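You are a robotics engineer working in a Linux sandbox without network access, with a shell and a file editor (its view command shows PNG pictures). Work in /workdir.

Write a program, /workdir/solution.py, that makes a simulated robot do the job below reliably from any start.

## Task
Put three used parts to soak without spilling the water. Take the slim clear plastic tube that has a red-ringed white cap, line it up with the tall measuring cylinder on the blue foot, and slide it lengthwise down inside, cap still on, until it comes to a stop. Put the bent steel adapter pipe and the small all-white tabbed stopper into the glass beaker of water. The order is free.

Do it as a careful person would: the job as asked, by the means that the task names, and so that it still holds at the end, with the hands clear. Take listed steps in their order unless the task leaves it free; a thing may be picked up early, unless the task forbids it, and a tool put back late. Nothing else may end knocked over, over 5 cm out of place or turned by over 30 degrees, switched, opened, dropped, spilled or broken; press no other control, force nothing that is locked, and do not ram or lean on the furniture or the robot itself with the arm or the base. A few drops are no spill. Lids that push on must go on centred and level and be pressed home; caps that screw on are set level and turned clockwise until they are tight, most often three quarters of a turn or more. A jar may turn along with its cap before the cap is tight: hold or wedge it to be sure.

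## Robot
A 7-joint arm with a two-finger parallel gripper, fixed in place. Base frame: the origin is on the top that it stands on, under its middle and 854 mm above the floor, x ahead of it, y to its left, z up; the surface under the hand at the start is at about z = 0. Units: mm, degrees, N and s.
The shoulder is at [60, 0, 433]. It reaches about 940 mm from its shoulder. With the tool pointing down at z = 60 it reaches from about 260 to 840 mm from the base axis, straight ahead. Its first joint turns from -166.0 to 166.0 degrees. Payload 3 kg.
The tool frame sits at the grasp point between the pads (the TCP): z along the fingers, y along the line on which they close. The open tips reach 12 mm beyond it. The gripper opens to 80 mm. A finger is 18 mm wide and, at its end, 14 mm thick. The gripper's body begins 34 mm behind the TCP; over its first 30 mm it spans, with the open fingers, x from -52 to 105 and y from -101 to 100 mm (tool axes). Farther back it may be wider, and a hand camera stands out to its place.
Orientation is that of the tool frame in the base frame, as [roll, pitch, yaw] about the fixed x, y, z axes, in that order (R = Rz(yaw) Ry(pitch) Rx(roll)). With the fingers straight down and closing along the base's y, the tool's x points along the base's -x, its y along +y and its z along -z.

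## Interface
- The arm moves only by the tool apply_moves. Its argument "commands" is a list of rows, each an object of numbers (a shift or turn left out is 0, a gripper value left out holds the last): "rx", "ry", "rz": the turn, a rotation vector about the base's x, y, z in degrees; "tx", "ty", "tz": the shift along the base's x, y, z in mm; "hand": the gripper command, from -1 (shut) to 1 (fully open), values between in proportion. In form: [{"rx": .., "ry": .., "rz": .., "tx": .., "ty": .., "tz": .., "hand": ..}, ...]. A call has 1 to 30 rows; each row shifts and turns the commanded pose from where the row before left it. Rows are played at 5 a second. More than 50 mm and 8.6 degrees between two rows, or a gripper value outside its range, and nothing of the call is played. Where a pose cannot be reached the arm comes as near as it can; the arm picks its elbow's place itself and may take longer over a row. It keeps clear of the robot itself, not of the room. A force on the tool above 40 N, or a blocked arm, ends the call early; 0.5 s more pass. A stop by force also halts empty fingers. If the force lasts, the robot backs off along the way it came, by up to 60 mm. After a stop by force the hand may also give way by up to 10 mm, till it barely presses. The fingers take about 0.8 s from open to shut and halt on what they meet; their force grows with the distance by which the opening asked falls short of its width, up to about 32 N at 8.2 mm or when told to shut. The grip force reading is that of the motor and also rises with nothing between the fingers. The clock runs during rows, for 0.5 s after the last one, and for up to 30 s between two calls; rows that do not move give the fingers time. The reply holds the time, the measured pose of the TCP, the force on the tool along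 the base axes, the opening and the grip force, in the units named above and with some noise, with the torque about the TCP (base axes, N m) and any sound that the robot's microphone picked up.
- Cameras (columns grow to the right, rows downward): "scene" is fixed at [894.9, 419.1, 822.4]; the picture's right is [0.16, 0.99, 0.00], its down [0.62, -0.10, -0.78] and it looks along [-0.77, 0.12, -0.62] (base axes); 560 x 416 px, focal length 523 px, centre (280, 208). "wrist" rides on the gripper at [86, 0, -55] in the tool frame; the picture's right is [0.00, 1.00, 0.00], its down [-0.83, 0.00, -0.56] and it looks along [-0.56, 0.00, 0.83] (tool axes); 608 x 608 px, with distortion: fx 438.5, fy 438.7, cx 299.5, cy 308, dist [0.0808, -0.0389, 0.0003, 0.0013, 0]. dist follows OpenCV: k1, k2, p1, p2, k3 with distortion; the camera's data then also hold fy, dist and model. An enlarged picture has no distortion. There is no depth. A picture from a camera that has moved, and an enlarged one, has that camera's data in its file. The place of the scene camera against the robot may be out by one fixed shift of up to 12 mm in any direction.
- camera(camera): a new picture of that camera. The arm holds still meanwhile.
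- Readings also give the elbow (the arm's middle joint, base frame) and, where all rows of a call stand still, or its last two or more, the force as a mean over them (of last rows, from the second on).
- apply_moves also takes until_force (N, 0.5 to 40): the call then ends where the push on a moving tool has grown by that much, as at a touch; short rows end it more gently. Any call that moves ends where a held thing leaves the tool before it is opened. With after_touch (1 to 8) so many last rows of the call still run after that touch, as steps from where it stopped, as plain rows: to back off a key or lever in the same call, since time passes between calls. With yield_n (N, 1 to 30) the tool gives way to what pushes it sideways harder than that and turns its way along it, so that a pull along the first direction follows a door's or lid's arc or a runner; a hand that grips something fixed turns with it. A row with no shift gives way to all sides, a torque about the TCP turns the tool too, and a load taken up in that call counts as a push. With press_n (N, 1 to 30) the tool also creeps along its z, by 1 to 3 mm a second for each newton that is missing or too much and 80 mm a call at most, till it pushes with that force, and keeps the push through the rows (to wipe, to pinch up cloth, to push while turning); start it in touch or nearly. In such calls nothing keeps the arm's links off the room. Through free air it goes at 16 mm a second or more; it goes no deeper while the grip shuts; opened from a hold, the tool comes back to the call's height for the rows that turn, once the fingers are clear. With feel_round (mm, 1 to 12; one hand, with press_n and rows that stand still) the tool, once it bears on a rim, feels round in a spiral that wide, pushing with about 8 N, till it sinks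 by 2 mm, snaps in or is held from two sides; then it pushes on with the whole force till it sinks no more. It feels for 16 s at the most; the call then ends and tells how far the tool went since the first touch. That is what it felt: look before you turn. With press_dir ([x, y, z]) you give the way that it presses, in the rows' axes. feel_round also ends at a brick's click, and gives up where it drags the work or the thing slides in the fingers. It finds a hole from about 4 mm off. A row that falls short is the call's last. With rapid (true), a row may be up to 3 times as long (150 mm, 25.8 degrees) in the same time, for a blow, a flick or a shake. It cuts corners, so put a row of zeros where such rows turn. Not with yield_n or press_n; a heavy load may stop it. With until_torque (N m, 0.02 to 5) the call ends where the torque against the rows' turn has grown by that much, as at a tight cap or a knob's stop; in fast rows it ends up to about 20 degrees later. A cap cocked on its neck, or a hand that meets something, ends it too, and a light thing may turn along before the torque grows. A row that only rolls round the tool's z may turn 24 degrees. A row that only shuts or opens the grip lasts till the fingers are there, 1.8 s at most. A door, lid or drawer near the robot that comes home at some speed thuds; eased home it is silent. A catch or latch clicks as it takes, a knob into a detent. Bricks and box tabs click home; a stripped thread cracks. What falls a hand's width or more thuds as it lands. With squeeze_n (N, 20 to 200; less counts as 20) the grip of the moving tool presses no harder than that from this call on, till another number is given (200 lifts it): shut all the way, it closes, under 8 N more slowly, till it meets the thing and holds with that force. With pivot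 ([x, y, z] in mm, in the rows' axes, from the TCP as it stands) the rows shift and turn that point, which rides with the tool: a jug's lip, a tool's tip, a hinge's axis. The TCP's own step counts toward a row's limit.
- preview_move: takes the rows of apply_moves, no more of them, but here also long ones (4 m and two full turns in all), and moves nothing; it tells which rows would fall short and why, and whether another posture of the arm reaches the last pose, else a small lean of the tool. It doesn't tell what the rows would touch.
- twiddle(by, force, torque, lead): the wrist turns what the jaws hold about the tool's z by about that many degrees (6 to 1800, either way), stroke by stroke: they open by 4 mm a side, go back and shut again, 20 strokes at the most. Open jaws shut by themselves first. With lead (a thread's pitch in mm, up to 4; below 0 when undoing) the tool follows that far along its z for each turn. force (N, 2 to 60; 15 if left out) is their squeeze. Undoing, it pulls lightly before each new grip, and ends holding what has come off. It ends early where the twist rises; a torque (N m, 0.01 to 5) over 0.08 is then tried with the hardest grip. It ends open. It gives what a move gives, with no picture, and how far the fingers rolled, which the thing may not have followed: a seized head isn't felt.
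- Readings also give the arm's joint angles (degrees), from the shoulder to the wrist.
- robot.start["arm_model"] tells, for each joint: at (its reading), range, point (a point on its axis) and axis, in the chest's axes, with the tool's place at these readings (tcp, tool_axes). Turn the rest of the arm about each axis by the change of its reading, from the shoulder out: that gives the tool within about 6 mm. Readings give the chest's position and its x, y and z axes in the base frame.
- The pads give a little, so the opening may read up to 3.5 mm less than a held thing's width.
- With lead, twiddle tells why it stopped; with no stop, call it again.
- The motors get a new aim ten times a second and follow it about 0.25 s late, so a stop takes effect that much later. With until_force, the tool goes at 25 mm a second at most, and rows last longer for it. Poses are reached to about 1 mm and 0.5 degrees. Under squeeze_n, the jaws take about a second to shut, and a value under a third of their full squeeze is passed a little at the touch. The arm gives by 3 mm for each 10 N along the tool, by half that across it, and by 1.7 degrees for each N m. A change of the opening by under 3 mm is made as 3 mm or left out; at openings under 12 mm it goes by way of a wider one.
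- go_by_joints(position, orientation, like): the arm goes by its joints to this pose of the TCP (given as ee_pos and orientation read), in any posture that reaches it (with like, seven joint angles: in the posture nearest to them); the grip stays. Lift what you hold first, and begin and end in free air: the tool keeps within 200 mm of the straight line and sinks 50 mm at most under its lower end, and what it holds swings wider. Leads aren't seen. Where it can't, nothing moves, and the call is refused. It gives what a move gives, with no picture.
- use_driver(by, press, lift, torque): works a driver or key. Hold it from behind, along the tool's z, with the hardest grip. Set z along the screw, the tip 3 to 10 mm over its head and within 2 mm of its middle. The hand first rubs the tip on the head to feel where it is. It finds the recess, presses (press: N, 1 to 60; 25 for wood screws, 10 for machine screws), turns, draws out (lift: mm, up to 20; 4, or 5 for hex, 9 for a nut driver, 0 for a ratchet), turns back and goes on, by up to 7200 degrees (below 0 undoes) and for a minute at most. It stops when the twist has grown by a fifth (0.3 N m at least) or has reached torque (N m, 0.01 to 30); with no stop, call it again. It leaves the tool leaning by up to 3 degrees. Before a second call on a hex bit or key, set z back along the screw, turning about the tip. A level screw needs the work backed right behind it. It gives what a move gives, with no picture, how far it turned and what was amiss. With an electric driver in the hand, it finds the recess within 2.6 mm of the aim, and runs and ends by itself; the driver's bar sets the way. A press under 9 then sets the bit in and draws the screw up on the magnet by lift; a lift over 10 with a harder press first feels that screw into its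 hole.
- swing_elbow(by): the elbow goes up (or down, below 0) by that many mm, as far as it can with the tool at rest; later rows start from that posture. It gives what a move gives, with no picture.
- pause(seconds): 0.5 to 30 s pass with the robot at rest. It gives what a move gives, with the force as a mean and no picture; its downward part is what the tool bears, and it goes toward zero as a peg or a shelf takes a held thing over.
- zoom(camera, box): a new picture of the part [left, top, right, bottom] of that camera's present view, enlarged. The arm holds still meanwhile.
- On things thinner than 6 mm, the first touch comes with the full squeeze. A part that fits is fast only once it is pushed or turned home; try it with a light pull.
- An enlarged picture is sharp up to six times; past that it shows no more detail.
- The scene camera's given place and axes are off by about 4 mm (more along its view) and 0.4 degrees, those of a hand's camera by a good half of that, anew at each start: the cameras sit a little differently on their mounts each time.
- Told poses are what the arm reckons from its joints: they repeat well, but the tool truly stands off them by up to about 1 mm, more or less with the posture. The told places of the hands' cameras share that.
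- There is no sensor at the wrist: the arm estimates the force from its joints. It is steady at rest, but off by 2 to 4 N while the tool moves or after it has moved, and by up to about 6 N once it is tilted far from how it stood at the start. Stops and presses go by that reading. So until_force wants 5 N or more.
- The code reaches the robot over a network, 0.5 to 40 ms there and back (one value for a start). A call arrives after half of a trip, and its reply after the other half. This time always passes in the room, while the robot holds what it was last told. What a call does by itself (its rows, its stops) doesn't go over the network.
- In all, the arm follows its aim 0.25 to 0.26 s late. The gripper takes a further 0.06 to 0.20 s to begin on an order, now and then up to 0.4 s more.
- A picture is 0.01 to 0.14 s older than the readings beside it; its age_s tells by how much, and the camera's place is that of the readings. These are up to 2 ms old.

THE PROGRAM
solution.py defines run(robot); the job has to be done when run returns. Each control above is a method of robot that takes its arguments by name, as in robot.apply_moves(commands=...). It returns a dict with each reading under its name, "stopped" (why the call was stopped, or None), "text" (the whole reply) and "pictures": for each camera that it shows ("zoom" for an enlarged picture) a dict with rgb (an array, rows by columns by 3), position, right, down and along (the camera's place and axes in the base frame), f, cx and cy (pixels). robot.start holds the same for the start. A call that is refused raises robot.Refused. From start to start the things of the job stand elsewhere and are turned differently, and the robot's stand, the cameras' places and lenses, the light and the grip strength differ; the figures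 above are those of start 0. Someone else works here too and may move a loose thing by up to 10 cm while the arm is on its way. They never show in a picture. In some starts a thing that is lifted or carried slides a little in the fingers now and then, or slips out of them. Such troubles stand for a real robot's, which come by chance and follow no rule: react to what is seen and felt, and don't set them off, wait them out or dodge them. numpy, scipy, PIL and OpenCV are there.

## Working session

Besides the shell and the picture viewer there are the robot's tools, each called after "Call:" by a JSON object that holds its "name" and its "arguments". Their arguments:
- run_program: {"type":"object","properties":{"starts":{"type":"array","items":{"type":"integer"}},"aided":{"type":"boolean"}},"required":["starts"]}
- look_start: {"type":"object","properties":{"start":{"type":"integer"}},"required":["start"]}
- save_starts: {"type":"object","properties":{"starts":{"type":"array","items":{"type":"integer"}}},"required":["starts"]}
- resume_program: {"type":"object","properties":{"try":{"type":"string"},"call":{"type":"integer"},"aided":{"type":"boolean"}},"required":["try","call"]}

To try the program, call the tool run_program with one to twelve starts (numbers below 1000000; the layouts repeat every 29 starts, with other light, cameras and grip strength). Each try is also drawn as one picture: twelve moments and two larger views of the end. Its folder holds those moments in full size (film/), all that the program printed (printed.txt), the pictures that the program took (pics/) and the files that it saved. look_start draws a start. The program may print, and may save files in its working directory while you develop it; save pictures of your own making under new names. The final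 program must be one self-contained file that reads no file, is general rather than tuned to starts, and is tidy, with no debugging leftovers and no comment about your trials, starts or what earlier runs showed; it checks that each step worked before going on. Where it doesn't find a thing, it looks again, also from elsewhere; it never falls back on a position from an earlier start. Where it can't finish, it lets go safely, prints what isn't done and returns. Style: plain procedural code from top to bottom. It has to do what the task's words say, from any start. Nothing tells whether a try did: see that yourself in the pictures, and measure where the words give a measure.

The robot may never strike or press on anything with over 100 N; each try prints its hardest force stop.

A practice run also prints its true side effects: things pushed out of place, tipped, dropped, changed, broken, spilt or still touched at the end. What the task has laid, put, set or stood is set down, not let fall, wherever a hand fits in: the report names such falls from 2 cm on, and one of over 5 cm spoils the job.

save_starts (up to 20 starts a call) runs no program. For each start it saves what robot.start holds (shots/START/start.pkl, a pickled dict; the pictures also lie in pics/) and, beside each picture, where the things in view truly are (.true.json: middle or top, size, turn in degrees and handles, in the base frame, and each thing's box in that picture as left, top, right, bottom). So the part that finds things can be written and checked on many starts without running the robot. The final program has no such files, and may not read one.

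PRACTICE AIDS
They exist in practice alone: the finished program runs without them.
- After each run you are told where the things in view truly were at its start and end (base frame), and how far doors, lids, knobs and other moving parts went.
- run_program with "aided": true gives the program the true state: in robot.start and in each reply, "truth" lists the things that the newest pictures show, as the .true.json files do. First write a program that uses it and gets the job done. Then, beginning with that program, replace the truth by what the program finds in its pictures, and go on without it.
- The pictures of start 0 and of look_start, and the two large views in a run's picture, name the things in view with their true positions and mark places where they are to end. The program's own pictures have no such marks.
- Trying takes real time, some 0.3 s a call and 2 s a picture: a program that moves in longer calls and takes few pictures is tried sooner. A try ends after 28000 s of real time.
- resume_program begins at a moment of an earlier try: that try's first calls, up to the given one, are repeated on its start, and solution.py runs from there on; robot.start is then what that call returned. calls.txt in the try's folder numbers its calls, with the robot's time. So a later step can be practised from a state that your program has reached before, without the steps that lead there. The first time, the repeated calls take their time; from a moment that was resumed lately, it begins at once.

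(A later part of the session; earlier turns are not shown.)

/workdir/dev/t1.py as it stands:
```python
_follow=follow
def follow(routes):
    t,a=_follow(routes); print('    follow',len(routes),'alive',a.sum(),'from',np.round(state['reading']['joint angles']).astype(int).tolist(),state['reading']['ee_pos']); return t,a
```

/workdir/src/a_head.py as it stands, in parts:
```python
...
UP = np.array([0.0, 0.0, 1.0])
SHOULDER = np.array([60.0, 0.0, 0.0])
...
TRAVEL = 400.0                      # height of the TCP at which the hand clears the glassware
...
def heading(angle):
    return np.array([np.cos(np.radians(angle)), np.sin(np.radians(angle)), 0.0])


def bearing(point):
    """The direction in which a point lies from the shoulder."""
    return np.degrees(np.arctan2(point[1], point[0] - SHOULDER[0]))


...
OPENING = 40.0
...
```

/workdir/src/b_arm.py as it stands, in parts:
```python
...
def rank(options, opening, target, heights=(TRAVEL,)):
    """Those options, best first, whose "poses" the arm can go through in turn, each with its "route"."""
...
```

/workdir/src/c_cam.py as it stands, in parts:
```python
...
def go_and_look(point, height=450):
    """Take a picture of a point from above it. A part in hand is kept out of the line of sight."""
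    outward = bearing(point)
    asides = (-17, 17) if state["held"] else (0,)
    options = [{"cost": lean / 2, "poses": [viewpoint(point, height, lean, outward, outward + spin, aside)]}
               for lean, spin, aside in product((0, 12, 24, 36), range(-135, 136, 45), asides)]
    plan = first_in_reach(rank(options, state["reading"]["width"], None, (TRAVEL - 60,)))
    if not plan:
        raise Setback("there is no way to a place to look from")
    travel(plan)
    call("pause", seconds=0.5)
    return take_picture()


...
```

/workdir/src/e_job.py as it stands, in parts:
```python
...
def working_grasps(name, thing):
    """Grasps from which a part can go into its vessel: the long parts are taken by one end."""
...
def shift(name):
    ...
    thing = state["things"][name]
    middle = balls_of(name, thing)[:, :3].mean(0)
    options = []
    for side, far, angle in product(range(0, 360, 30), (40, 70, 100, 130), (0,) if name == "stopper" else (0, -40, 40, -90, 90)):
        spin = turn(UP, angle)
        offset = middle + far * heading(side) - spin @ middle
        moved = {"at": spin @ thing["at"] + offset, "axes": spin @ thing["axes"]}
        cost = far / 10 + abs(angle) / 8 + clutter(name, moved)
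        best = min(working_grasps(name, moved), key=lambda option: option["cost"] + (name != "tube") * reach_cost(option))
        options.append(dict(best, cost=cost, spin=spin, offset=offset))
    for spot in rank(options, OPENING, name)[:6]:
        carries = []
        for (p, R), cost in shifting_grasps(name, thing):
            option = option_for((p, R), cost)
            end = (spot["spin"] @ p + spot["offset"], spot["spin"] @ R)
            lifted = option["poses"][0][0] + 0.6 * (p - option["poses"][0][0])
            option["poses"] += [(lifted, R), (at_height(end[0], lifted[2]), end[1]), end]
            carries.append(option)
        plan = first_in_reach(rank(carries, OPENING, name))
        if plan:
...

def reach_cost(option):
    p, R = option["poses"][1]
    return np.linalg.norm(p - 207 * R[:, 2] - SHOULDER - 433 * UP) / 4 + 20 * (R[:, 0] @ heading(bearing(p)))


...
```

```bash
cd /workdir; python3 - <<'E'
import re
s=open('src/e_job.py').read()
s=s.replace('''        best = min(working_grasps(name, moved), key=lambda option: option["cost"] + (name != "tube") * reach_cost(option))
        options.append(dict(best, cost=cost, spin=spin, offset=offset))
    for spot in rank(options, OPENING, name)[:6]:
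''','''        for grasp in sorted(working_grasps(name, moved), key=reach_of)[:3]:
            options.append(dict(grasp, cost=cost + grasp["cost"] / 2, spin=spin, offset=offset))
    for spot in rank(options, OPENING, name)[:8]:
''')
s=s.replace('''def reach_cost(option):
    p, R = option["poses"][1]
    return np.linalg.norm(p - 207 * R[:, 2] - SHOULDER - 433 * UP) / 4 + 20 * (R[:, 0] @ heading(bearing(p)))
''','''def reach_of(option):
    """How far the arm has to stretch for a grasp."""
    p, R = option["poses"][1]
    return np.linalg.norm((p - 200 * R[:, 2] - SHOULDER)[:2])
''')
open('src/e_job.py','w').write(s)
s=open('src/c_cam.py').read()
s=s.replace('(TRAVEL - 60,)))','(TRAVEL - 60, TRAVEL + 20, TRAVEL + 100)))')
open('src/c_cam.py','w').write(s)
E
export OMP_NUM_THREADS=1; python3 dev/mock.py src/a_head.py,src/b_arm.py,src/c_cam.py,src/e_job.py,dev/stub.py,dev/stub2.py,dev/t1.py 17 4 2>&1 | cut -c1-200 | head -120
```

```text
=== start 17
    follow 28 alive 28 from [30, -23, 2, 130, 1, 73, 31] [430.3, 225.8, 514.3]
    follow 28 alive 28 from [29, -9, -8, 114, -27, 90, -36] [522.7, 76.3, 532.9]
    follow 28 alive 28 from [25, -9, -9, 114, 25, 89, 38] [483.3, 203.9, 533.1]
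    follow 28 alive 28 from [53, -10, 16, 115, -24, 89, -39] [299.0, 403.5, 532.9]
    follow 24 alive 24 from [49, -9, 15, 114, 28, 91, 36] [175.9, 455.4, 533.1]
    follow 168 alive 116 from [70, 2, 36, 98, -1, 102, 1] [-66.8, 471.1, 537.2]
    follow 120 alive 0 from [33, 47, 7, 66, -41, 51, -108] [753.0, 452.3, 356.6]
    follow 60 alive 0 from [33, 47, 7, 66, -41, 51, -108] [753.0, 452.3, 356.6]
    follow 120 alive 39 from [33, 47, 7, 66, -41, 51, -108] [753.0, 452.3, 356.6]
    follow 56 alive 28 from [33, 47, 7, 66, -41, 51, -108] [753.0, 452.3, 356.6]
  plan locate stopper cost 65 gap 25 end [723. 402.  12.] z [ 0.53  0.32 -0.79] h 400
moving the stopper to where it can be taken properly
    follow 168 alive 72 from [31, 67, 0, 84, 0, -10, -180] [722.8, 402.2, 72.4]
    follow 120 alive 14 from [70, 39, -40, 93, -6, 35, -121] [692.8, 417.5, 356.6]
  plan locate stopper cost 10 gap 47 end [731. 407.  12.] z [ 0.29  0.18 -0.94] h 400
    follow 336 alive 231 from [38, 66, -8, 74, 16, 21, -189] [731.2, 407.2, 81.8]
    follow 140 alive 140 from [106, 13, -39, 115, -2, 92, -44] [245.9, 406.1, 360.8]
  plan held stopper cost 99 gap 3 end [283. 373.  88.] z [ 0.  0. -1.] h 290
    follow 168 alive 132 from [66, -18, -7, 142, -2, 55, -39] [282.9, 372.9, 400.0]
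arrived stopper [282.9, 373.4, 81.8] 0 [-4.0, 16.0] t 0
    follow 168 alive 84 from [71, -7, 5, 140, -36, 64, -52] [247.5, 393.6, 356.5]
    follow 6 alive 4 from [66, -20, 0, 152, -35, 66, -49] [281.7, 283.1, 356.6]
  plan locate adapter cost 52 gap 38 end [300. 232.  12.] z [ 0.3   0.3  -0.91] h 400
    follow 336 alive 213 from [132, -62, -127, 157, -147, 44, -94] [299.6, 231.7, 82.2]
    follow 240 alive 124 from [107, 23, -56, 109, 26, 97, -23] [280.2, 422.5, 360.8]
  plan held adapter cost 64 gap 4 end [287. 373. 109.] z [-0.69 -0.4  -0.61] h 290
    follow 168 alive 123 from [50, 14, 0, 107, 17, 109, -134] [286.4, 372.6, 400.0]
arrived adapter [283.4, 378.4, 85.8] 92 [-11.0, 20.0] t 0
    follow 168 alive 156 from [65, 14, -6, 110, 1, 91, -1] [303.6, 408.6, 356.6]
    follow 120 alive 120 from [41, 32, -20, 85, -10, 91, -37] [629.7, 190.4, 356.6]
    follow 28 alive 28 from [41, 32, -20, 85, -10, 91, -37] [629.7, 190.4, 356.6]
  plan locate tube cost 31 gap 13 end [575. 178.  11.] z [ 0.    0.26 -0.97] h 400
moving the tube to where it can be taken properly
    follow 168 alive 157 from [24, 40, -3, 121, 52, 20, -118] [574.8, 177.6, 71.4]
    follow 6 alive 6 from [43, -3, -13, 139, -55, 33, -84] [536.7, 230.0, 356.6]
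  plan locate tube cost 5 gap 50 end [575. 272.  12.] z [-0.   -0.5  -0.87] h 400
    follow 336 alive 288 from [45, 18, -11, 99, -21, 81, -49] [574.9, 271.8, 400.0]
    follow 48 alive 27 from [41, 31, -16, 93, -36, 55, -54] [728.4, 250.2, 360.5]
  plan held tube cost 27 gap 4 end [715. 200. 264.] z [ 0.    0.87 -0.5 ] h 415
  stop 0 [715.0, 199.5, 258.3] 0 14.0 touch
    follow 120 alive 119 from [-4, 26, 10, 98, 63, 68, -117] [714.9, 199.5, 400.0]
arrived tube [714.9, 202.9, 190.0] 90 [-5.0, 23.0] t 0
done: {'adapter', 'tube', 'stopper'}
time 6.3
=== start 4
    follow 28 alive 28 from [75, -15, -20, 128, -6, 66, 58] [342.6, 380.6, 472.5]
    follow 28 alive 28 from [68, -13, -43, 114, -33, 94, -31] [522.7, 75.7, 533.2]
    follow 28 alive 28 from [63, -13, -44, 115, 18, 86, 44] [482.7, 203.9, 533.3]
    follow 28 alive 28 from [92, -10, -20, 114, -29, 91, -35] [299.3, 403.1, 533.1]
    follow 24 alive 24 from [88, -10, -22, 115, 23, 88, 40] [175.5, 454.9, 533.3]
    follow 168 alive 131 from [108, 2, -3, 98, 0, 102, 0] [-66.5, 470.7, 537.4]
    follow 64 alive 64 from [76, 20, -31, 104, 8, 93, -7] [395.0, 371.4, 357.0]
  plan locate stopper cost 14 gap 20 end [368. 341.  10.] z [ 0. -0. -1.] h 400
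    follow 336 alive 274 from [67, 34, -13, 138, 38, 11, -129] [368.0, 341.0, 79.5]
    follow 80 alive 73 from [94, -21, -16, 154, -55, 56, -89] [233.0, 361.2, 361.1]
  plan held stopper cost 102 gap 4 end [263. 400.  89.] z [ 0.  0. -1.] h 291
    follow 168 alive 132 from [94, -17, -30, 140, -10, 56, -69] [262.9, 399.9, 400.0]
arrived stopper [263.0, 400.0, 86.1] 0 [-4.0, 16.0] t 0
    follow 168 alive 67 from [96, -5, -16, 137, -38, 65, -51] [226.6, 418.1, 357.0]
    follow 6 alive 6 from [85, -17, -24, 146, -22, 83, -17] [260.7, 245.3, 356.9]
  plan locate adapter cost 7 gap 25 end [269. 238.  12.] z [-0.   -0.42 -0.91] h 400
    follow 336 alive 273 from [82, 28, -23, 153, -5, 23, -26] [269.4, 238.5, 82.2]
    follow 240 alive 195 from [98, 9, -24, 120, -28, 76, -16] [275.9, 447.0, 360.9]
  plan held adapter cost 54 gap 3 end [262. 397. 107.] z [-0.56  0.56 -0.6 ] h 290
    follow 168 alive 126 from [53, -13, -7, 145, 60, 65, -154] [262.3, 397.3, 400.0]
arrived adapter [263.3, 394.0, 69.0] 92 [-11.0, 20.0] t 0
    follow 168 alive 111 from [32, -7, 46, 138, -32, 61, -56] [226.6, 418.1, 356.9]
    follow 2 alive 2 from [6, 5, 21, 126, -38, 66, -54] [551.4, 144.0, 356.9]
  plan locate tube cost 37 gap 7 end [560. 156.  10.] z [ 0. -0. -1.] h 400
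    follow 336 alive 314 from [-1, -2, 18, 126, 1, 56, -73] [559.8, 156.4, 400.0]
    follow 48 alive 21 from [8, 11, 22, 119, -53, 55, -97] [614.5, 212.2, 361.1]
  plan held tube cost 28 gap 2 end [663. 220. 260.] z [ 0.  1. -0.] h 415
  stop 0 [663.0, 219.5, 253.5] 0 14.0 touch
    follow 102 alive 94 from [1, 26, 0, 109, 91, 89, -136] [662.9, 219.3, 400.0]
arrived tube [663.0, 220.0, 189.9] 90 [-5.0, 23.0] t 0
done: {'adapter', 'tube', 'stopper'}
time 4.3
```

```bash
cd /workdir; export OMP_NUM_THREADS=1; (python3 dev/mock.py src/a_head.py,src/b_arm.py,src/c_cam.py,src/e_job.py,dev/stub.py,dev/stub2.py $(seq 0 14) > /tmp/m1.txt 2>&1 &  python3 dev/mock.py src/a_head.py,src/b_arm.py,src/c_cam.py,src/e_job.py,dev/stub.py,dev/stub2.py $(seq 15 28) > /tmp/m2.txt 2>&1; wait); cat /tmp/m1.txt /tmp/m2.txt | grep -v -e '^  plan' -e '^  stop' -e '^arrived' | cut -c1-150; cat src/a_head.py src/b_arm.py src/c_cam.py src/e_job.py dev/stub.py dev/stub2.py > solution.py
```

```text
=== start 0
moving the tube to where it can be taken properly
done: {'tube', 'adapter', 'stopper'}
time 5.6
=== start 1
done: {'tube', 'adapter', 'stopper'}
time 5.4
=== start 2
done: {'tube', 'adapter', 'stopper'}
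time 4.3
=== start 3
done: {'tube', 'adapter', 'stopper'}
time 5.2
=== start 4
done: {'tube', 'adapter', 'stopper'}
time 5.1
=== start 5
moving the tube to where it can be taken properly
done: {'tube', 'adapter', 'stopper'}
time 5.7
=== start 6
there is no room to take the stopper
there is no room to take the stopper
there is no room to take the stopper
there is no room to take the stopper
there is no room to take the stopper
there is no room to take the stopper
there is no way to a place to look from
there is no way to a place to look from
there is no way to a place to look from
there is no way to a place to look from
there is no way to a place to look from
there is no way to a place to look from
done: {'adapter'}
time 12.6
=== start 7
Traceback (most recent call last):
  File "/workdir/dev/mock.py", line 37, in <module>
    G['run'](R()); print('time',round(time.time()-t,1))
    ~~~~~~~~^^^^^
  File "<string>", line 677, in run
  File "<string>", line 563, in pick_up
  File "<string>", line 730, in locate
KeyError: 'stopper'
=== start 15
there is no room to take the stopper
there is no room to take the stopper
there is no room to take the stopper
there is no room to take the stopper
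there is no room to take the stopper
there is no room to take the stopper
done: {'tube', 'adapter'}
time 8.7
=== start 16
done: {'stopper', 'tube', 'adapter'}
time 5.3
=== start 17
moving the stopper to where it can be taken properly
moving the tube to where it can be taken properly
done: {'stopper', 'tube', 'adapter'}
time 7.0
=== start 18
moving the tube to where it can be taken properly
done: {'stopper', 'tube', 'adapter'}
time 5.9
=== start 19
Traceback (most recent call last):
  File "/workdir/dev/mock.py", line 37, in <module>
    G['run'](R()); print('time',round(time.time()-t,1))
    ~~~~~~~~^^^^^
  File "<string>", line 677, in run
  File "<string>", line 563, in pick_up
  File "<string>", line 730, in locate
KeyError: 'stopper'
```

```bash
cd /workdir; cat tab.py; python3 tab.py 2>&1 | head -50; ls runs
```

```text
import pickle,json,numpy as np
for i in range(40):
    s=pickle.load(open(f'shots/{i}/start.pkl','rb'))
    th={}
    for c in('scene','wrist'):
        for t in json.load(open(f'shots/{i}/pics/000_{c}.true.json'))['things']:
            th.setdefault(t['name'],t)
    print(i,'ee',s['ee_pos'],s['orientation'],'cam',s['pictures']['scene']['position'],round(s['pictures']['scene']['f']))
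    print('   ',' | '.join(f"{n.split()[-1]} {[int(x) for x in t['centre']]} y{t.get('yaw')} t{t.get('tilt')}" for n,t in th.items() if 'flap' not in n or 'front' in n))
0 ee [333.9, 296.1, 556.3] [-180.0, 0.0, -180.0] cam [894.9 419.1 822.4] 523
    tube [366, 497, 9] y-135.0 t90 | cylinder [296, 803, 121] y74.0 t0 | stopper [6, 603, 6] y8.0 t0 | beaker [233, 591, 44] y155.0 t0 | adapter [68, 359, 5] y-135.0 t92 | flap [591, 455, 314] yNone tNone
1 ee [248.7, 392.0, 556.8] [180.0, 0.0, -179.9] cam [749.8 860.4 812.9] 543
    tube [331, 461, 9] y-135.0 t90 | cylinder [293, 780, 121] y-40.0 t0 | stopper [191, 443, 6] y18.0 t0 | beaker [156, 706, 44] y73.0 t0 | adapter [33, 324, 5] y-135.0 t92 | flap [556, 420, 314] yNone tNone
2 ee [321.5, 373.7, 520.4] [-179.9, -0.1, 180.0] cam [741.3 877.6 750.6] 547
    tube [331, 532, 9] y-135.0 t90 | cylinder [370, 688, 121] y-56.0 t0 | stopper [208, 721, 6] y-150.0 t0 | beaker [27, 678, 44] y113.0 t0 | adapter [33, 394, 5] y-135.0 t92 | flap [556, 490, 314] yNone tNone
3 ee [357.4, 210.3, 545.3] [-179.9, -0.1, -179.9] cam [ 742.1  640.2 1025.4] 452
    tube [366, 497, 9] y-135.0 t90 | cylinder [279, 838, 121] y180.0 t0 | stopper [257, 458, 6] y32.0 t0 | beaker [228, 707, 44] y42.0 t0 | adapter [68, 359, 5] y-135.0 t92 | flap [591, 455, 314] yNone tNone
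4 ee [342.6, 380.6, 472.5] [-179.9, 0.0, 179.9] cam [ 860.4 -177.5  862.8] 487
    tube [560, 92, 9] y180.0 t90 | cylinder [663, 220, 121] y67.0 t0 | stopper [368, 341, 6] y21.0 t0 | beaker [263, 400, 44] y32.0 t0 | adapter [252, 205, 5] y180.0 t92
5 ee [492.8, 200.9, 498.6] [179.9, 0.0, 179.9] cam [-92.4 809.  834.2] 482
    tube [560, 142, 9] y180.0 t90 | cylinder [466, 214, 121] y-95.0 t0 | stopper [651, 455, 6] y73.0 t0 | beaker [275, 414, 44] y23.0 t0 | adapter [252, 255, 5] y180.0 t92 | flap [690, -47, 314] yNone tNone
6 ee [108.8, 530.5, 551.2] [-180.0, 0.0, -180.0] cam [ 678.3  152.8 1030.8] 564
    tube [366, 497, 9] y-135.0 t90 | cylinder [252, 596, 121] y42.0 t0 | stopper [345, 791, 6] y64.0 t0 | beaker [113, 511, 44] y164.0 t0 | adapter [68, 359, 5] y-135.0 t92
7 ee [-73.6, 456.7, 511.2] [179.9, -0.1, -180.0] cam [657.6 335.1 944.6] 463
    tube [331, 532, 9] y-135.0 t90 | cylinder [176, 605, 121] y56.0 t0 | stopper [377, 655, 6] y-166.0 t0 | beaker [36, 693, 44] y39.0 t0 | adapter [33, 394, 5] y-135.0 t92
8 ee [531.1, 51.3, 471.5] [-180.0, 0.0, 179.9] cam [ 746.5  901.  1169.1] 572
    tube [610, 92, 9] y180.0 t90 | cylinder [496, 279, 121] y-40.0 t0 | stopper [416, 357, 6] y-73.0 t0 | beaker [333, 416, 44] y72.0 t0 | adapter [302, 205, 5] y180.0 t92 | flap [740, -97, 314] yNone tNone | carton [740, -130, 150] y180.0 t0
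9 ee [213.2, 360.4, 497.5] [-180.0, 0.0, -180.0] cam [-214.5  850.5  914.4] 498
    tube [366, 497, 9] y-135.0 t90 | cylinder [257, 656, 121] y-10.0 t0 | stopper [18, 589, 6] y-179.0 t0 | beaker [78, 646, 44] y-2.0 t0 | adapter [68, 359, 5] y-135.0 t92 | flap [591, 455, 314] yNone tNone
10 ee [-59.7, 481.7, 460.9] [-179.9, 0.0, 179.9] cam [809.9 108.8 869. ] 504
    tube [402, 461, 9] y-135.0 t90 | cylinder [218, 443, 121] y73.0 t0 | stopper [400, 738, 6] y-57.0 t0 | beaker [-3, 475, 44] y-57.0 t0 | adapter [104, 324, 5] y-135.0 t92
11 ee [498.1, 49.9, 530.5] [180.0, 0.0, 179.9] cam [272.  774.1 885.6] 476
    tube [610, 42, 9] y180.0 t90 | cylinder [711, 150, 121] y-138.0 t0 | stopper [647, 263, 6] y97.0 t0 | beaker [237, 268, 44] y156.0 t0 | adapter [302, 155, 5] y180.0 t92 | flap [740, -147, 314] yNone tNone
12 ee [357.9, 264.6, 555.1] [-180.0, -0.1, 179.9] cam [124.9 853.  940.2] 491
    tube [402, 461, 9] y-135.0 t90 | cylinder [304, 583, 121] y-45.0 t0 | stopper [244, 388, 6] y54.0 t0 | beaker [138, 448, 44] y-34.0 t0 | adapter [104, 324, 5] y-135.0 t92 | flap [627, 420, 314] yNone tNone
13 ee [194.9, 485.7, 485.6] [179.9, 0.0, 180.0] cam [1012.4  703.9  727.5] 551
    tube [610, 142, 9] y180.0 t90 | cylinder [734, 224, 121] y162.0 t0 | stopper [433, 325, 6] y91.0 t0 | beaker [307, 454, 44] y-91.0 t0 | adapter [302, 255, 5] y180.0 t92
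14 ee [181.4, 435.3, 482.7] [180.0, 0.0, 179.9] cam [423.1 874.4 805.4] 536
    tube [610, 92, 9] y180.0 t90 | cylinder [571, 413, 121] y154.0 t0 | stopper [444, 401, 6] y-80.0 t0 | beaker [336, 402, 44] y-146.0 t0 | adapter [302, 205, 5] y180.0 t92
15 ee [294.2, 346.7, 565.8] [-180.0, 0.0, 180.0] cam [-435.6  474.6  979.9] 518
    tube [331, 461, 9] y-135.0 t90 | cylinder [283, 759, 121] y131.0 t0 | stopper [236, 726, 6] y-30.0 t0 | beaker [118, 661, 44] y-171.0 t0 | adapter [33, 324, 5] y-135.0 t92 | flap [556, 420, 314] yNone tNone
16 ee [332.8, 381.6, 463.4] [-179.9, -0.1, 179.9] cam [ 77.9 874.9 950.4] 572
    tube [402, 461, 9] y-135.0 t90 | cylinder [136, 630, 121] y-13.0 t0 | stopper [57, 528, 6] y-154.0 t0 | beaker [279, 602, 44] y-75.0 t0 | adapter [104, 324, 5] y-135.0 t92 | flap [627, 420, 314] yNone tNone
17 ee [430.3, 225.8, 514.3] [-180.0, 0.0, -180.0] cam [ 868.9 -280.5  950.1] 572
    tube [610, 142, 9] y180.0 t90 | cylinder [715, 203, 121] y-91.0 t0 | stopper [793, 443, 6] y-140.0 t0 | beaker [283, 373, 44] y19.0 t0 | adapter [302, 255, 5] y180.0 t92
18 ee [357.3, 297.8, 519.7] [179.9, -0.1, 180.0] cam [-205.6  412.2  854.2] 504
    tube [610, 92, 9] y180.0 t90 | cylinder [628, 233, 121] y2.0 t0 | stopper [411, 296, 6] y-156.0 t0 | beaker [284, 376, 44] y-54.0 t0 | adapter [302, 205, 5] y180.0 t92
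19 ee [-112.3, 472.2, 554.1] [179.9, 0.0, -180.0] cam [-498.5  732.8  720.2] 469
    tube [402, 461, 9] y-135.0 t90 | cylinder [332, 648, 121] y158.0 t0 | stopper [147, 374, 6] y-26.0 t0 | beaker [6, 481, 44] y-137.0 t0 | adapter [104, 324, 5] y-135.0 t92
20 ee [194.9, 366.7, 484.3] [179.9, 0.1, -179.7] cam [-362.7  587.8  984.8] 508
    tube [366, 497, 9] y-135.0 t90 | cylinder [247, 758, 121] y155.0 t0 | stopper [88, 589, 6] y-3.0 t0 | beaker [206, 483, 44] y37.0 t0 | adapter [68, 359, 5] y-135.0 t92 | flap [591, 455, 314] yNone tNone
21 ee [246.5, 319.5, 473.5] [179.9, 0.1, -179.9] cam [-445.2  922.   708.5] 506
    tube [331, 461, 9] y-135.0 t90 | cylinder [319, 717, 121] y-135.0 t0 | stopper [113, 557, 6] y-68.0 t0 | beaker [16, 519, 44] y-28.0 t0 | adapter [33, 324, 5] y-135.0 t92 | flap [556, 420, 314] yNone tNone
22 ee [-95.2, 454.9, 556.1] [180.0, 0.0, -179.9] cam [502.4 -68.6 935.1] 491
    tube [366, 497, 9] y-135.0 t90 | cylinder [368, 817, 121] y-5.0 t0 | stopper [239, 822, 6] y138.0 t0 | beaker [-6, 533, 44] y3.0 t0 | adapter [68, 359, 5] y-135.0 t92
23 ee [-99.8, 474.4, 521.7] [179.9, 0.0, -179.9] cam [878.5 645.4 821.7] 446
    tube [331, 461, 9] y-135.0 t90 | cylinder [393, 774, 121] y-173.0 t0 | stopper [384, 569, 6] y37.0 t0 | beaker [-1, 568, 44] y-7.0 t0 | adapter [33, 324, 5] y-135.0 t92
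24 ee [386.8, 21.0, 564.8] [-180.0, 0.0, 179.9] cam [-133.2  739.1  733.4] 437
    tube [610, 92, 9] y180.0 t90 | cylinder [709, 347, 121] y-91.0 t0 | stopper [370, 280, 6] y-64.0 t0 | beaker [285, 387, 44] y-87.0 t0 | adapter [302, 205, 5] y180.0 t92 | flap [740, -97, 314] yNone tNone
002_start1
004_start4
005_start4
006_start14
007_start14
007_start24
008_start17
```

Call:
{"name": "run_program", "arguments": {"starts": [0,1,3,17], "aided": true}}

```text
start 0: the program ran to its end; ended at 207 s after 185 calls; force stops 0; side effects: none; picture: runs/009_start0/film.png
truly, at the start (base frame, mm): plastic reservoir tube middle [366.0, 497.0, 9.0], turned -135.0 degrees; measuring cylinder middle [296.0, 803.0, 121.0], turned 74.0 degrees; white tabbed stopper middle [6.0, 603.0, 6.0], turned 8.0 degrees; lab beaker middle [233.0, 591.0, 44.0], turned 155.0 degrees; bent steel adapter middle [68.0, 359.0, 5.0], turned -135.0 degrees; front carton flap middle [591.0, 455.0, 314.0], turned to 104.0 degrees (shut 0.0, open 180.0); back carton flap middle [639.0, 408.0, 314.0], turned to 104.0 degrees (shut 0.0, open 180.0)
truly, at the end (base frame, mm): plastic reservoir tube middle [297.0, 802.0, 196.0], turned -120.0 degrees; measuring cylinder middle [296.0, 803.0, 121.0], turned 74.0 degrees; lab beaker middle [233.0, 591.0, 44.0], turned 155.0 degrees; bent steel adapter middle [231.0, 589.0, 42.0], turned -156.0 degrees; red-ringed cap middle [297.0, 802.0, 255.0], turned -120.0 degrees; front carton flap middle [591.0, 455.0, 314.0], turned to 104.0 degrees (shut 0.0, open 180.0)
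truly, parts that move: front carton flap turns from 0 (shut) to 180 (open) degrees: 104 at the start, 104 to 104 on the way, 104 at the end; back carton flap turns from 0 (shut) to 180 (open) degrees: 104 at the start, 104 to 104 on the way, 104 at the end; valve knob turns from 0 (shut) to 180 (open) degrees: -0 at the start, -0 to -0 on the way, -0 at the end
  plan locate stopper cost 5 gap 60 end [  6. 603.  10.] z [ 0. -0. -1.] h 400
  plan held stopper cost 99 gap 4 end [233. 591.  89.] z [ 0.  0. -1.] h 291
  SLID stopper [-1.1 -0.1  5.3] [-0.8  0.2  7.9] t 54.3 [233.6, 591.4, 219.9] w 17.8 tilt 1
  MOVED stopper [232.0, 592.0, 83.0] 15.0 -> [232.0, 593.0, 32.0] 38.0 78 t 59.7 apply_moves tool [232.9, 591.0, 90.6]
arrived stopper [233.0, 594.0, 31.0] 101 [17.0, 46.0] t 66.9
  plan locate adapter cost -2 gap 25 end [ 57. 395.  12.] z [ 0.45 -0.45 -0.77] h 400
  plan held adapter cost 46 gap 3 end [231. 593. 105.] z [ 0.65  0.   -0.76] h 291
  MOVED stopper [235.0, 595.0, 32.0] -133.0 -> [241.0, 611.0, 32.0] -124.0 116 t 105.6 apply_moves tool [231.4, 592.6, 105.0]
  MOVED adapter [227.0, 594.0, 66.0] 132.0 -> [231.0, 589.0, 42.0] -156.0 167 t 105.6 apply_moves tool [231.4, 592.6, 105.0]
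arrived adapter [231.0, 589.0, 42.0] 167 [-7.0, 91.0] t 115.2
  plan locate tube cost 8 gap 51 end [394. 484.  10.] z [ 0.  0. -1.] h 400
moving the tube to where it can be taken properly
  stop 133.9 [359.6, 503.5, 12.5] [-0.9, 0.5, 1.9] 40.5 stopped in row 8: the force on the tool changed by as much as was asked; the commanded pos
  stop 140.5 [394.0, 484.7, 14.0] [-0.5, 1.8, 0.1] 17.0 stopped in row 3: the force on the tool changed by as much as was asked; the commanded pos
  MOVED tube [401.0, 476.0, 12.0] -135.0 -> [401.0, 476.0, 9.0] -135.0 89 t 143.0 apply_moves tool [393.4, 483.6, 16.3]
  plan locate tube cost 18 gap 18 end [353. 524.  11.] z [ 0.18 -0.18 -0.97] h 400
  stop 159.3 [353.2, 523.0, 13.9] [-0.3, 0.7, 1.9] 40.2 stopped in row 8: the force on the tool changed by as much as was asked; the commanded pos
  plan held tube cost 26 gap 4 end [301. 798. 263.] z [-0.68  0.68 -0.26] h 415
  stop 190.4 [301.3, 798.1, 263.2] [-2.4, 1.1, 3.0] 16.5 stopped in row 12: the force on the tool changed by as much as was asked; the commanded po
arrived tube [297.0, 802.0, 196.0] 0 [144.0, 248.0] t 207.2
done: {'stopper', 'adapter', 'tube'}

start 1: the program ran to its end; ended at 187 s after 162 calls; force stops 0; side effects: none; picture: runs/009_start1/film.png
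truly, at the start (base frame, mm): plastic reservoir tube middle [331.0, 461.0, 9.0], turned -135.0 degrees; measuring cylinder middle [293.0, 780.0, 121.0], turned -40.0 degrees; white tabbed stopper middle [191.0, 443.0, 6.0], turned 18.0 degrees; lab beaker middle [156.0, 706.0, 44.0], turned 73.0 degrees; bent steel adapter middle [33.0, 324.0, 5.0], turned -135.0 degrees; front carton flap middle [556.0, 420.0, 314.0], turned to 104.0 degrees (shut 0.0, open 180.0); back carton flap middle [603.0, 372.0, 314.0], turned to 104.0 degrees (shut 0.0, open 180.0)
truly, at the end (base frame, mm): plastic reservoir tube middle [293.0, 780.0, 196.0], turned -120.0 degrees; measuring cylinder middle [293.0, 780.0, 121.0], turned -40.0 degrees; white tabbed stopper middle [143.0, 724.0, 29.0], turned -44.0 degrees; lab beaker middle [156.0, 706.0, 44.0], turned 72.0 degrees; bent steel adapter middle [157.0, 707.0, 42.0], turned -66.0 degrees; red-ringed cap middle [293.0, 780.0, 255.0], turned -120.0 degrees
truly, parts that move: front carton flap turns from 0 (shut) to 180 (open) degrees: 104 at the start, 104 to 104 on the way, 104 at the end; back carton flap turns from 0 (shut) to 180 (open) degrees: 104 at the start, 104 to 104 on the way, 104 at the end; valve knob turns from 0 (shut) to 180 (open) degrees: -0 at the start, -0 to -0 on the way, -0 at the end
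  plan locate stopper cost 8 gap 31 end [191. 443.  10.] z [ 0. -0. -1.] h 400
  plan held stopper cost 100 gap 3 end [156. 706.  89.] z [ 0.  0. -1.] h 291
  MOVED stopper [156.0, 707.0, 86.0] 65.0 -> [155.0, 708.0, 32.0] 97.0 83 t 65.9 apply_moves tool [156.0, 706.4, 88.6]
arrived stopper [155.0, 709.0, 31.0] 101 [17.0, 46.0] t 73.4
  plan locate adapter cost 35 gap 21 end [ 22. 360.  10.] z [ 0. -0. -1.] h 400
  plan held adapter cost 58 gap 4 end [153. 706. 115.] z [-0.68  0.68 -0.25] h 291
  MOVED stopper [155.0, 709.0, 31.0] -76.0 -> [143.0, 724.0, 29.0] -44.0 109 t 116.2 apply_moves tool [152.1, 705.4, 114.7]
  MOVED adapter [154.0, 700.0, 78.0] -119.0 -> [157.0, 707.0, 42.0] -66.0 167 t 116.2 apply_moves tool [152.1, 705.4, 114.7]
arrived adapter [157.0, 707.0, 42.0] 167 [-8.0, 91.0] t 127.6
  plan locate tube cost 5 gap 60 end [282. 510.  12.] z [ 0.35 -0.35 -0.87] h 400
  plan held tube cost 26 gap 4 end [295. 778. 264.] z [-0.61  0.61 -0.5 ] h 415
  stop 174.9 [295.4, 777.2, 264.4] [1.6, -2.1, 3.7] 16.8 stopped in row 14: the force on the tool changed by as much as was asked; the commanded po
arrived tube [293.0, 780.0, 196.0] 0 [144.0, 248.0] t 186.8
done: {'adapter', 'tube', 'stopper'}

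start 3: the program ran to its end; ended at 188 s after 158 calls; force stops 0; side effects: none; picture: runs/009_start3/film.png
truly, at the start (base frame, mm): plastic reservoir tube middle [366.0, 497.0, 9.0], turned -135.0 degrees; measuring cylinder middle [279.0, 838.0, 121.0], turned 180.0 degrees; white tabbed stopper middle [257.0, 458.0, 6.0], turned 32.0 degrees; lab beaker middle [228.0, 707.0, 44.0], turned 42.0 degrees; bent steel adapter middle [68.0, 359.0, 5.0], turned -135.0 degrees; front carton flap middle [591.0, 455.0, 314.0], turned to 104.0 degrees (shut 0.0, open 180.0); back carton flap middle [639.0, 408.0, 314.0], turned to 104.0 degrees (shut 0.0, open 180.0)
truly, at the end (base frame, mm): plastic reservoir tube middle [279.0, 839.0, 196.0], turned -135.0 degrees; measuring cylinder middle [279.0, 838.0, 121.0], turned 180.0 degrees; lab beaker middle [228.0, 707.0, 44.0], turned 42.0 degrees; bent steel adapter middle [228.0, 708.0, 42.0], turned -148.0 degrees; red-ringed cap middle [279.0, 839.0, 255.0], turned -135.0 degrees; front carton flap middle [591.0, 455.0, 314.0], turned to 104.0 degrees (shut 0.0, open 180.0)
truly, parts that move: front carton flap turns from 0 (shut) to 180 (open) degrees: 104 at the start, 104 to 104 on the way, 104 at the end; back carton flap turns from 0 (shut) to 180 (open) degrees: 104 at the start, 104 to 104 on the way, 104 at the end; valve knob turns from 0 (shut) to 180 (open) degrees: -0 at the start, -0 to -0 on the way, -0 at the end
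  plan locate stopper cost 4 gap 49 end [257. 458.  10.] z [ 0.  0. -1.] h 400
  stop 40.0 [257.0, 458.0, 12.3] [1.3, 0.4, 1.0] 39.9 stopped in row 8: the force on the tool changed by as much as was asked; the commanded pos
  plan held stopper cost 95 gap 4 end [228. 707.  89.] z [ 0.  0. -1.] h 291
  MOVED stopper [230.0, 709.0, 83.0] -38.0 -> [231.0, 710.0, 33.0] -26.0 65 t 61.8 apply_moves tool [228.8, 707.4, 89.7]
  MOVED stopper [231.0, 710.0, 33.0] -26.0 -> [233.0, 709.0, 31.0] 162.0 101 t 63.3 apply_moves tool [227.6, 707.2, 126.9]
arrived stopper [233.0, 709.0, 31.0] 101 [17.0, 46.0] t 69.5
  plan locate adapter cost 2 gap 25 end [ 57. 395.  12.] z [ 0.45 -0.45 -0.77] h 400
  plan held adapter cost 46 gap 3 end [225. 708. 105.] z [ 0.65  0.   -0.76] h 291
  MOVED stopper [233.0, 709.0, 31.0] 162.0 -> [248.0, 720.0, 27.0] -143.0 115 t 117.1 apply_moves tool [224.9, 708.9, 105.9]
  MOVED adapter [220.0, 709.0, 67.0] 135.0 -> [228.0, 708.0, 42.0] -148.0 168 t 117.1 apply_moves tool [224.9, 708.9, 105.9]
arrived adapter [228.0, 708.0, 42.0] 168 [-7.0, 91.0] t 127.0
  plan locate tube cost 7 gap 28 end [317. 546.  12.] z [ 0.35 -0.35 -0.87] h 400
  plan held tube cost 25 gap 4 end [281. 835. 264.] z [-0.43  0.75 -0.5 ] h 415
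  stop 174.6 [282.0, 835.5, 265.6] [1.8, 3.8, -2.0] 16.8 stopped in row 12: the force on the tool changed by as much as was asked; the commanded po
arrived tube [279.0, 839.0, 196.0] 0 [144.0, 248.0] t 188.2
done: {'stopper', 'tube', 'adapter'}

start 17: the program ran to its end; ended at 251 s after 216 calls; force stops 0; side effects: none; picture: runs/009_start17/film.png
truly, at the start (base frame, mm): plastic reservoir tube middle [610.0, 142.0, 9.0], turned 180.0 degrees; measuring cylinder middle [715.0, 203.0, 121.0], turned -91.0 degrees; white tabbed stopper middle [793.0, 443.0, 6.0], turned -140.0 degrees; lab beaker middle [283.0, 373.0, 44.0], turned 19.0 degrees; bent steel adapter middle [302.0, 255.0, 5.0], turned 180.0 degrees
truly, at the end (base frame, mm): plastic reservoir tube middle [716.0, 201.0, 196.0], turned -165.0 degrees; measuring cylinder middle [715.0, 203.0, 121.0], turned -91.0 degrees; lab beaker middle [283.0, 373.0, 44.0], turned 19.0 degrees; bent steel adapter middle [284.0, 374.0, 45.0], turned -63.0 degrees; red-ringed cap middle [716.0, 201.0, 255.0], turned -165.0 degrees; front carton flap middle [740.0, -47.0, 314.0], turned to 104.0 degrees (shut 0.0, open 180.0); tall carton middle [740.0, -80.0, 150.0], turned 180.0 degrees; paper sachet middle [574.0, -27.0, 4.0], turned -90.0 degrees; small zip bag middle [449.0, 59.0, 6.0]
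truly, parts that move: front carton flap turns from 0 (shut) to 180 (open) degrees: 104 at the start, 104 to 104 on the way, 104 at the end; back carton flap turns from 0 (shut) to 180 (open) degrees: 104 at the start, 104 to 104 on the way, 104 at the end; valve knob turns from 0 (shut) to 180 (open) degrees: -0 at the start, -0 to -0 on the way, -0 at the end
  plan locate stopper cost 65 gap 25 end [723. 402.  12.] z [ 0.53  0.32 -0.79] h 400
moving the stopper to where it can be taken properly
  plan locate stopper cost 10 gap 47 end [732. 408.  12.] z [ 0.29  0.18 -0.94] h 400
  plan held stopper cost 100 gap 4 end [283. 373.  90.] z [ 0.  0. -1.] h 290
  MOVED stopper [283.0, 373.0, 84.0] 108.0 -> [281.0, 373.0, 32.0] 133.0 84 t 97.8 apply_moves tool [283.0, 372.9, 89.9]
arrived stopper [280.0, 373.0, 31.0] 101 [17.0, 46.0] t 106.7
  preview would fall short: row 4, 5 (row 4: the arm would meet the robot's body; short by 281.0 mm and 0.0 degrees; another posture of the arm reaches the last
  preview would fall short: row 4, 5 (row 4: the arm would meet the robot's body; short by 284.0 mm and 0.0 degrees; another posture of the arm reaches the last
  plan locate adapter cost 62 gap 19 end [300. 232.  10.] z [ 0.  0. -1.] h 400
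  plan held adapter cost 72 gap 5 end [280. 375. 116.] z [ 0.97 -0.   -0.25] h 290
  MOVED stopper [280.0, 373.0, 31.0] -39.0 -> [277.0, 395.0, 26.0] -86.0 21 t 154.6 apply_moves tool [280.0, 374.9, 116.2]
  MOVED adapter [278.0, 369.0, 93.0] -96.0 -> [284.0, 374.0, 45.0] -63.0 55 t 154.6 apply_moves tool [280.0, 374.9, 116.2]
arrived adapter [284.0, 374.0, 45.0] 55 [-1.0, 91.0] t 166.6
  plan locate tube cost 14 gap 30 end [549.  82.  10.] z [ 0.  0. -1.] h 400
moving the tube to where it can be taken properly
  stop 182.9 [610.6, 116.3, 12.6] [1.5, 0.2, 3.2] 40.2 stopped in row 8: the force on the tool changed by as much as was asked; the commanded pos
  stop 191.0 [550.5, 81.9, 13.8] [0.4, 1.2, 1.6] 17.0 stopped in row 3: the force on the tool changed by as much as was asked; the commanded pos
  plan locate tube cost 3 gap 35 end [550. 176.  12.] z [ 0.   -0.5  -0.87] h 400
  stop 210.5 [550.6, 176.8, 15.2] [1.0, 0.4, 1.3] 40.0 stopped in row 7: the force on the tool changed by as much as was asked; the commanded pos
  plan held tube cost 27 gap 4 end [715. 195. 264.] z [ 0.    0.86 -0.5 ] h 415
  stop 239.5 [716.2, 194.9, 265.9] [0.3, -0.8, 2.0] 16.3 stopped in row 12: the force on the tool changed by as much as was asked; the commanded po
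arrived tube [716.0, 201.0, 196.0] 0 [144.0, 248.0] t 251.4
done: {'adapter', 'tube', 'stopper'}
```

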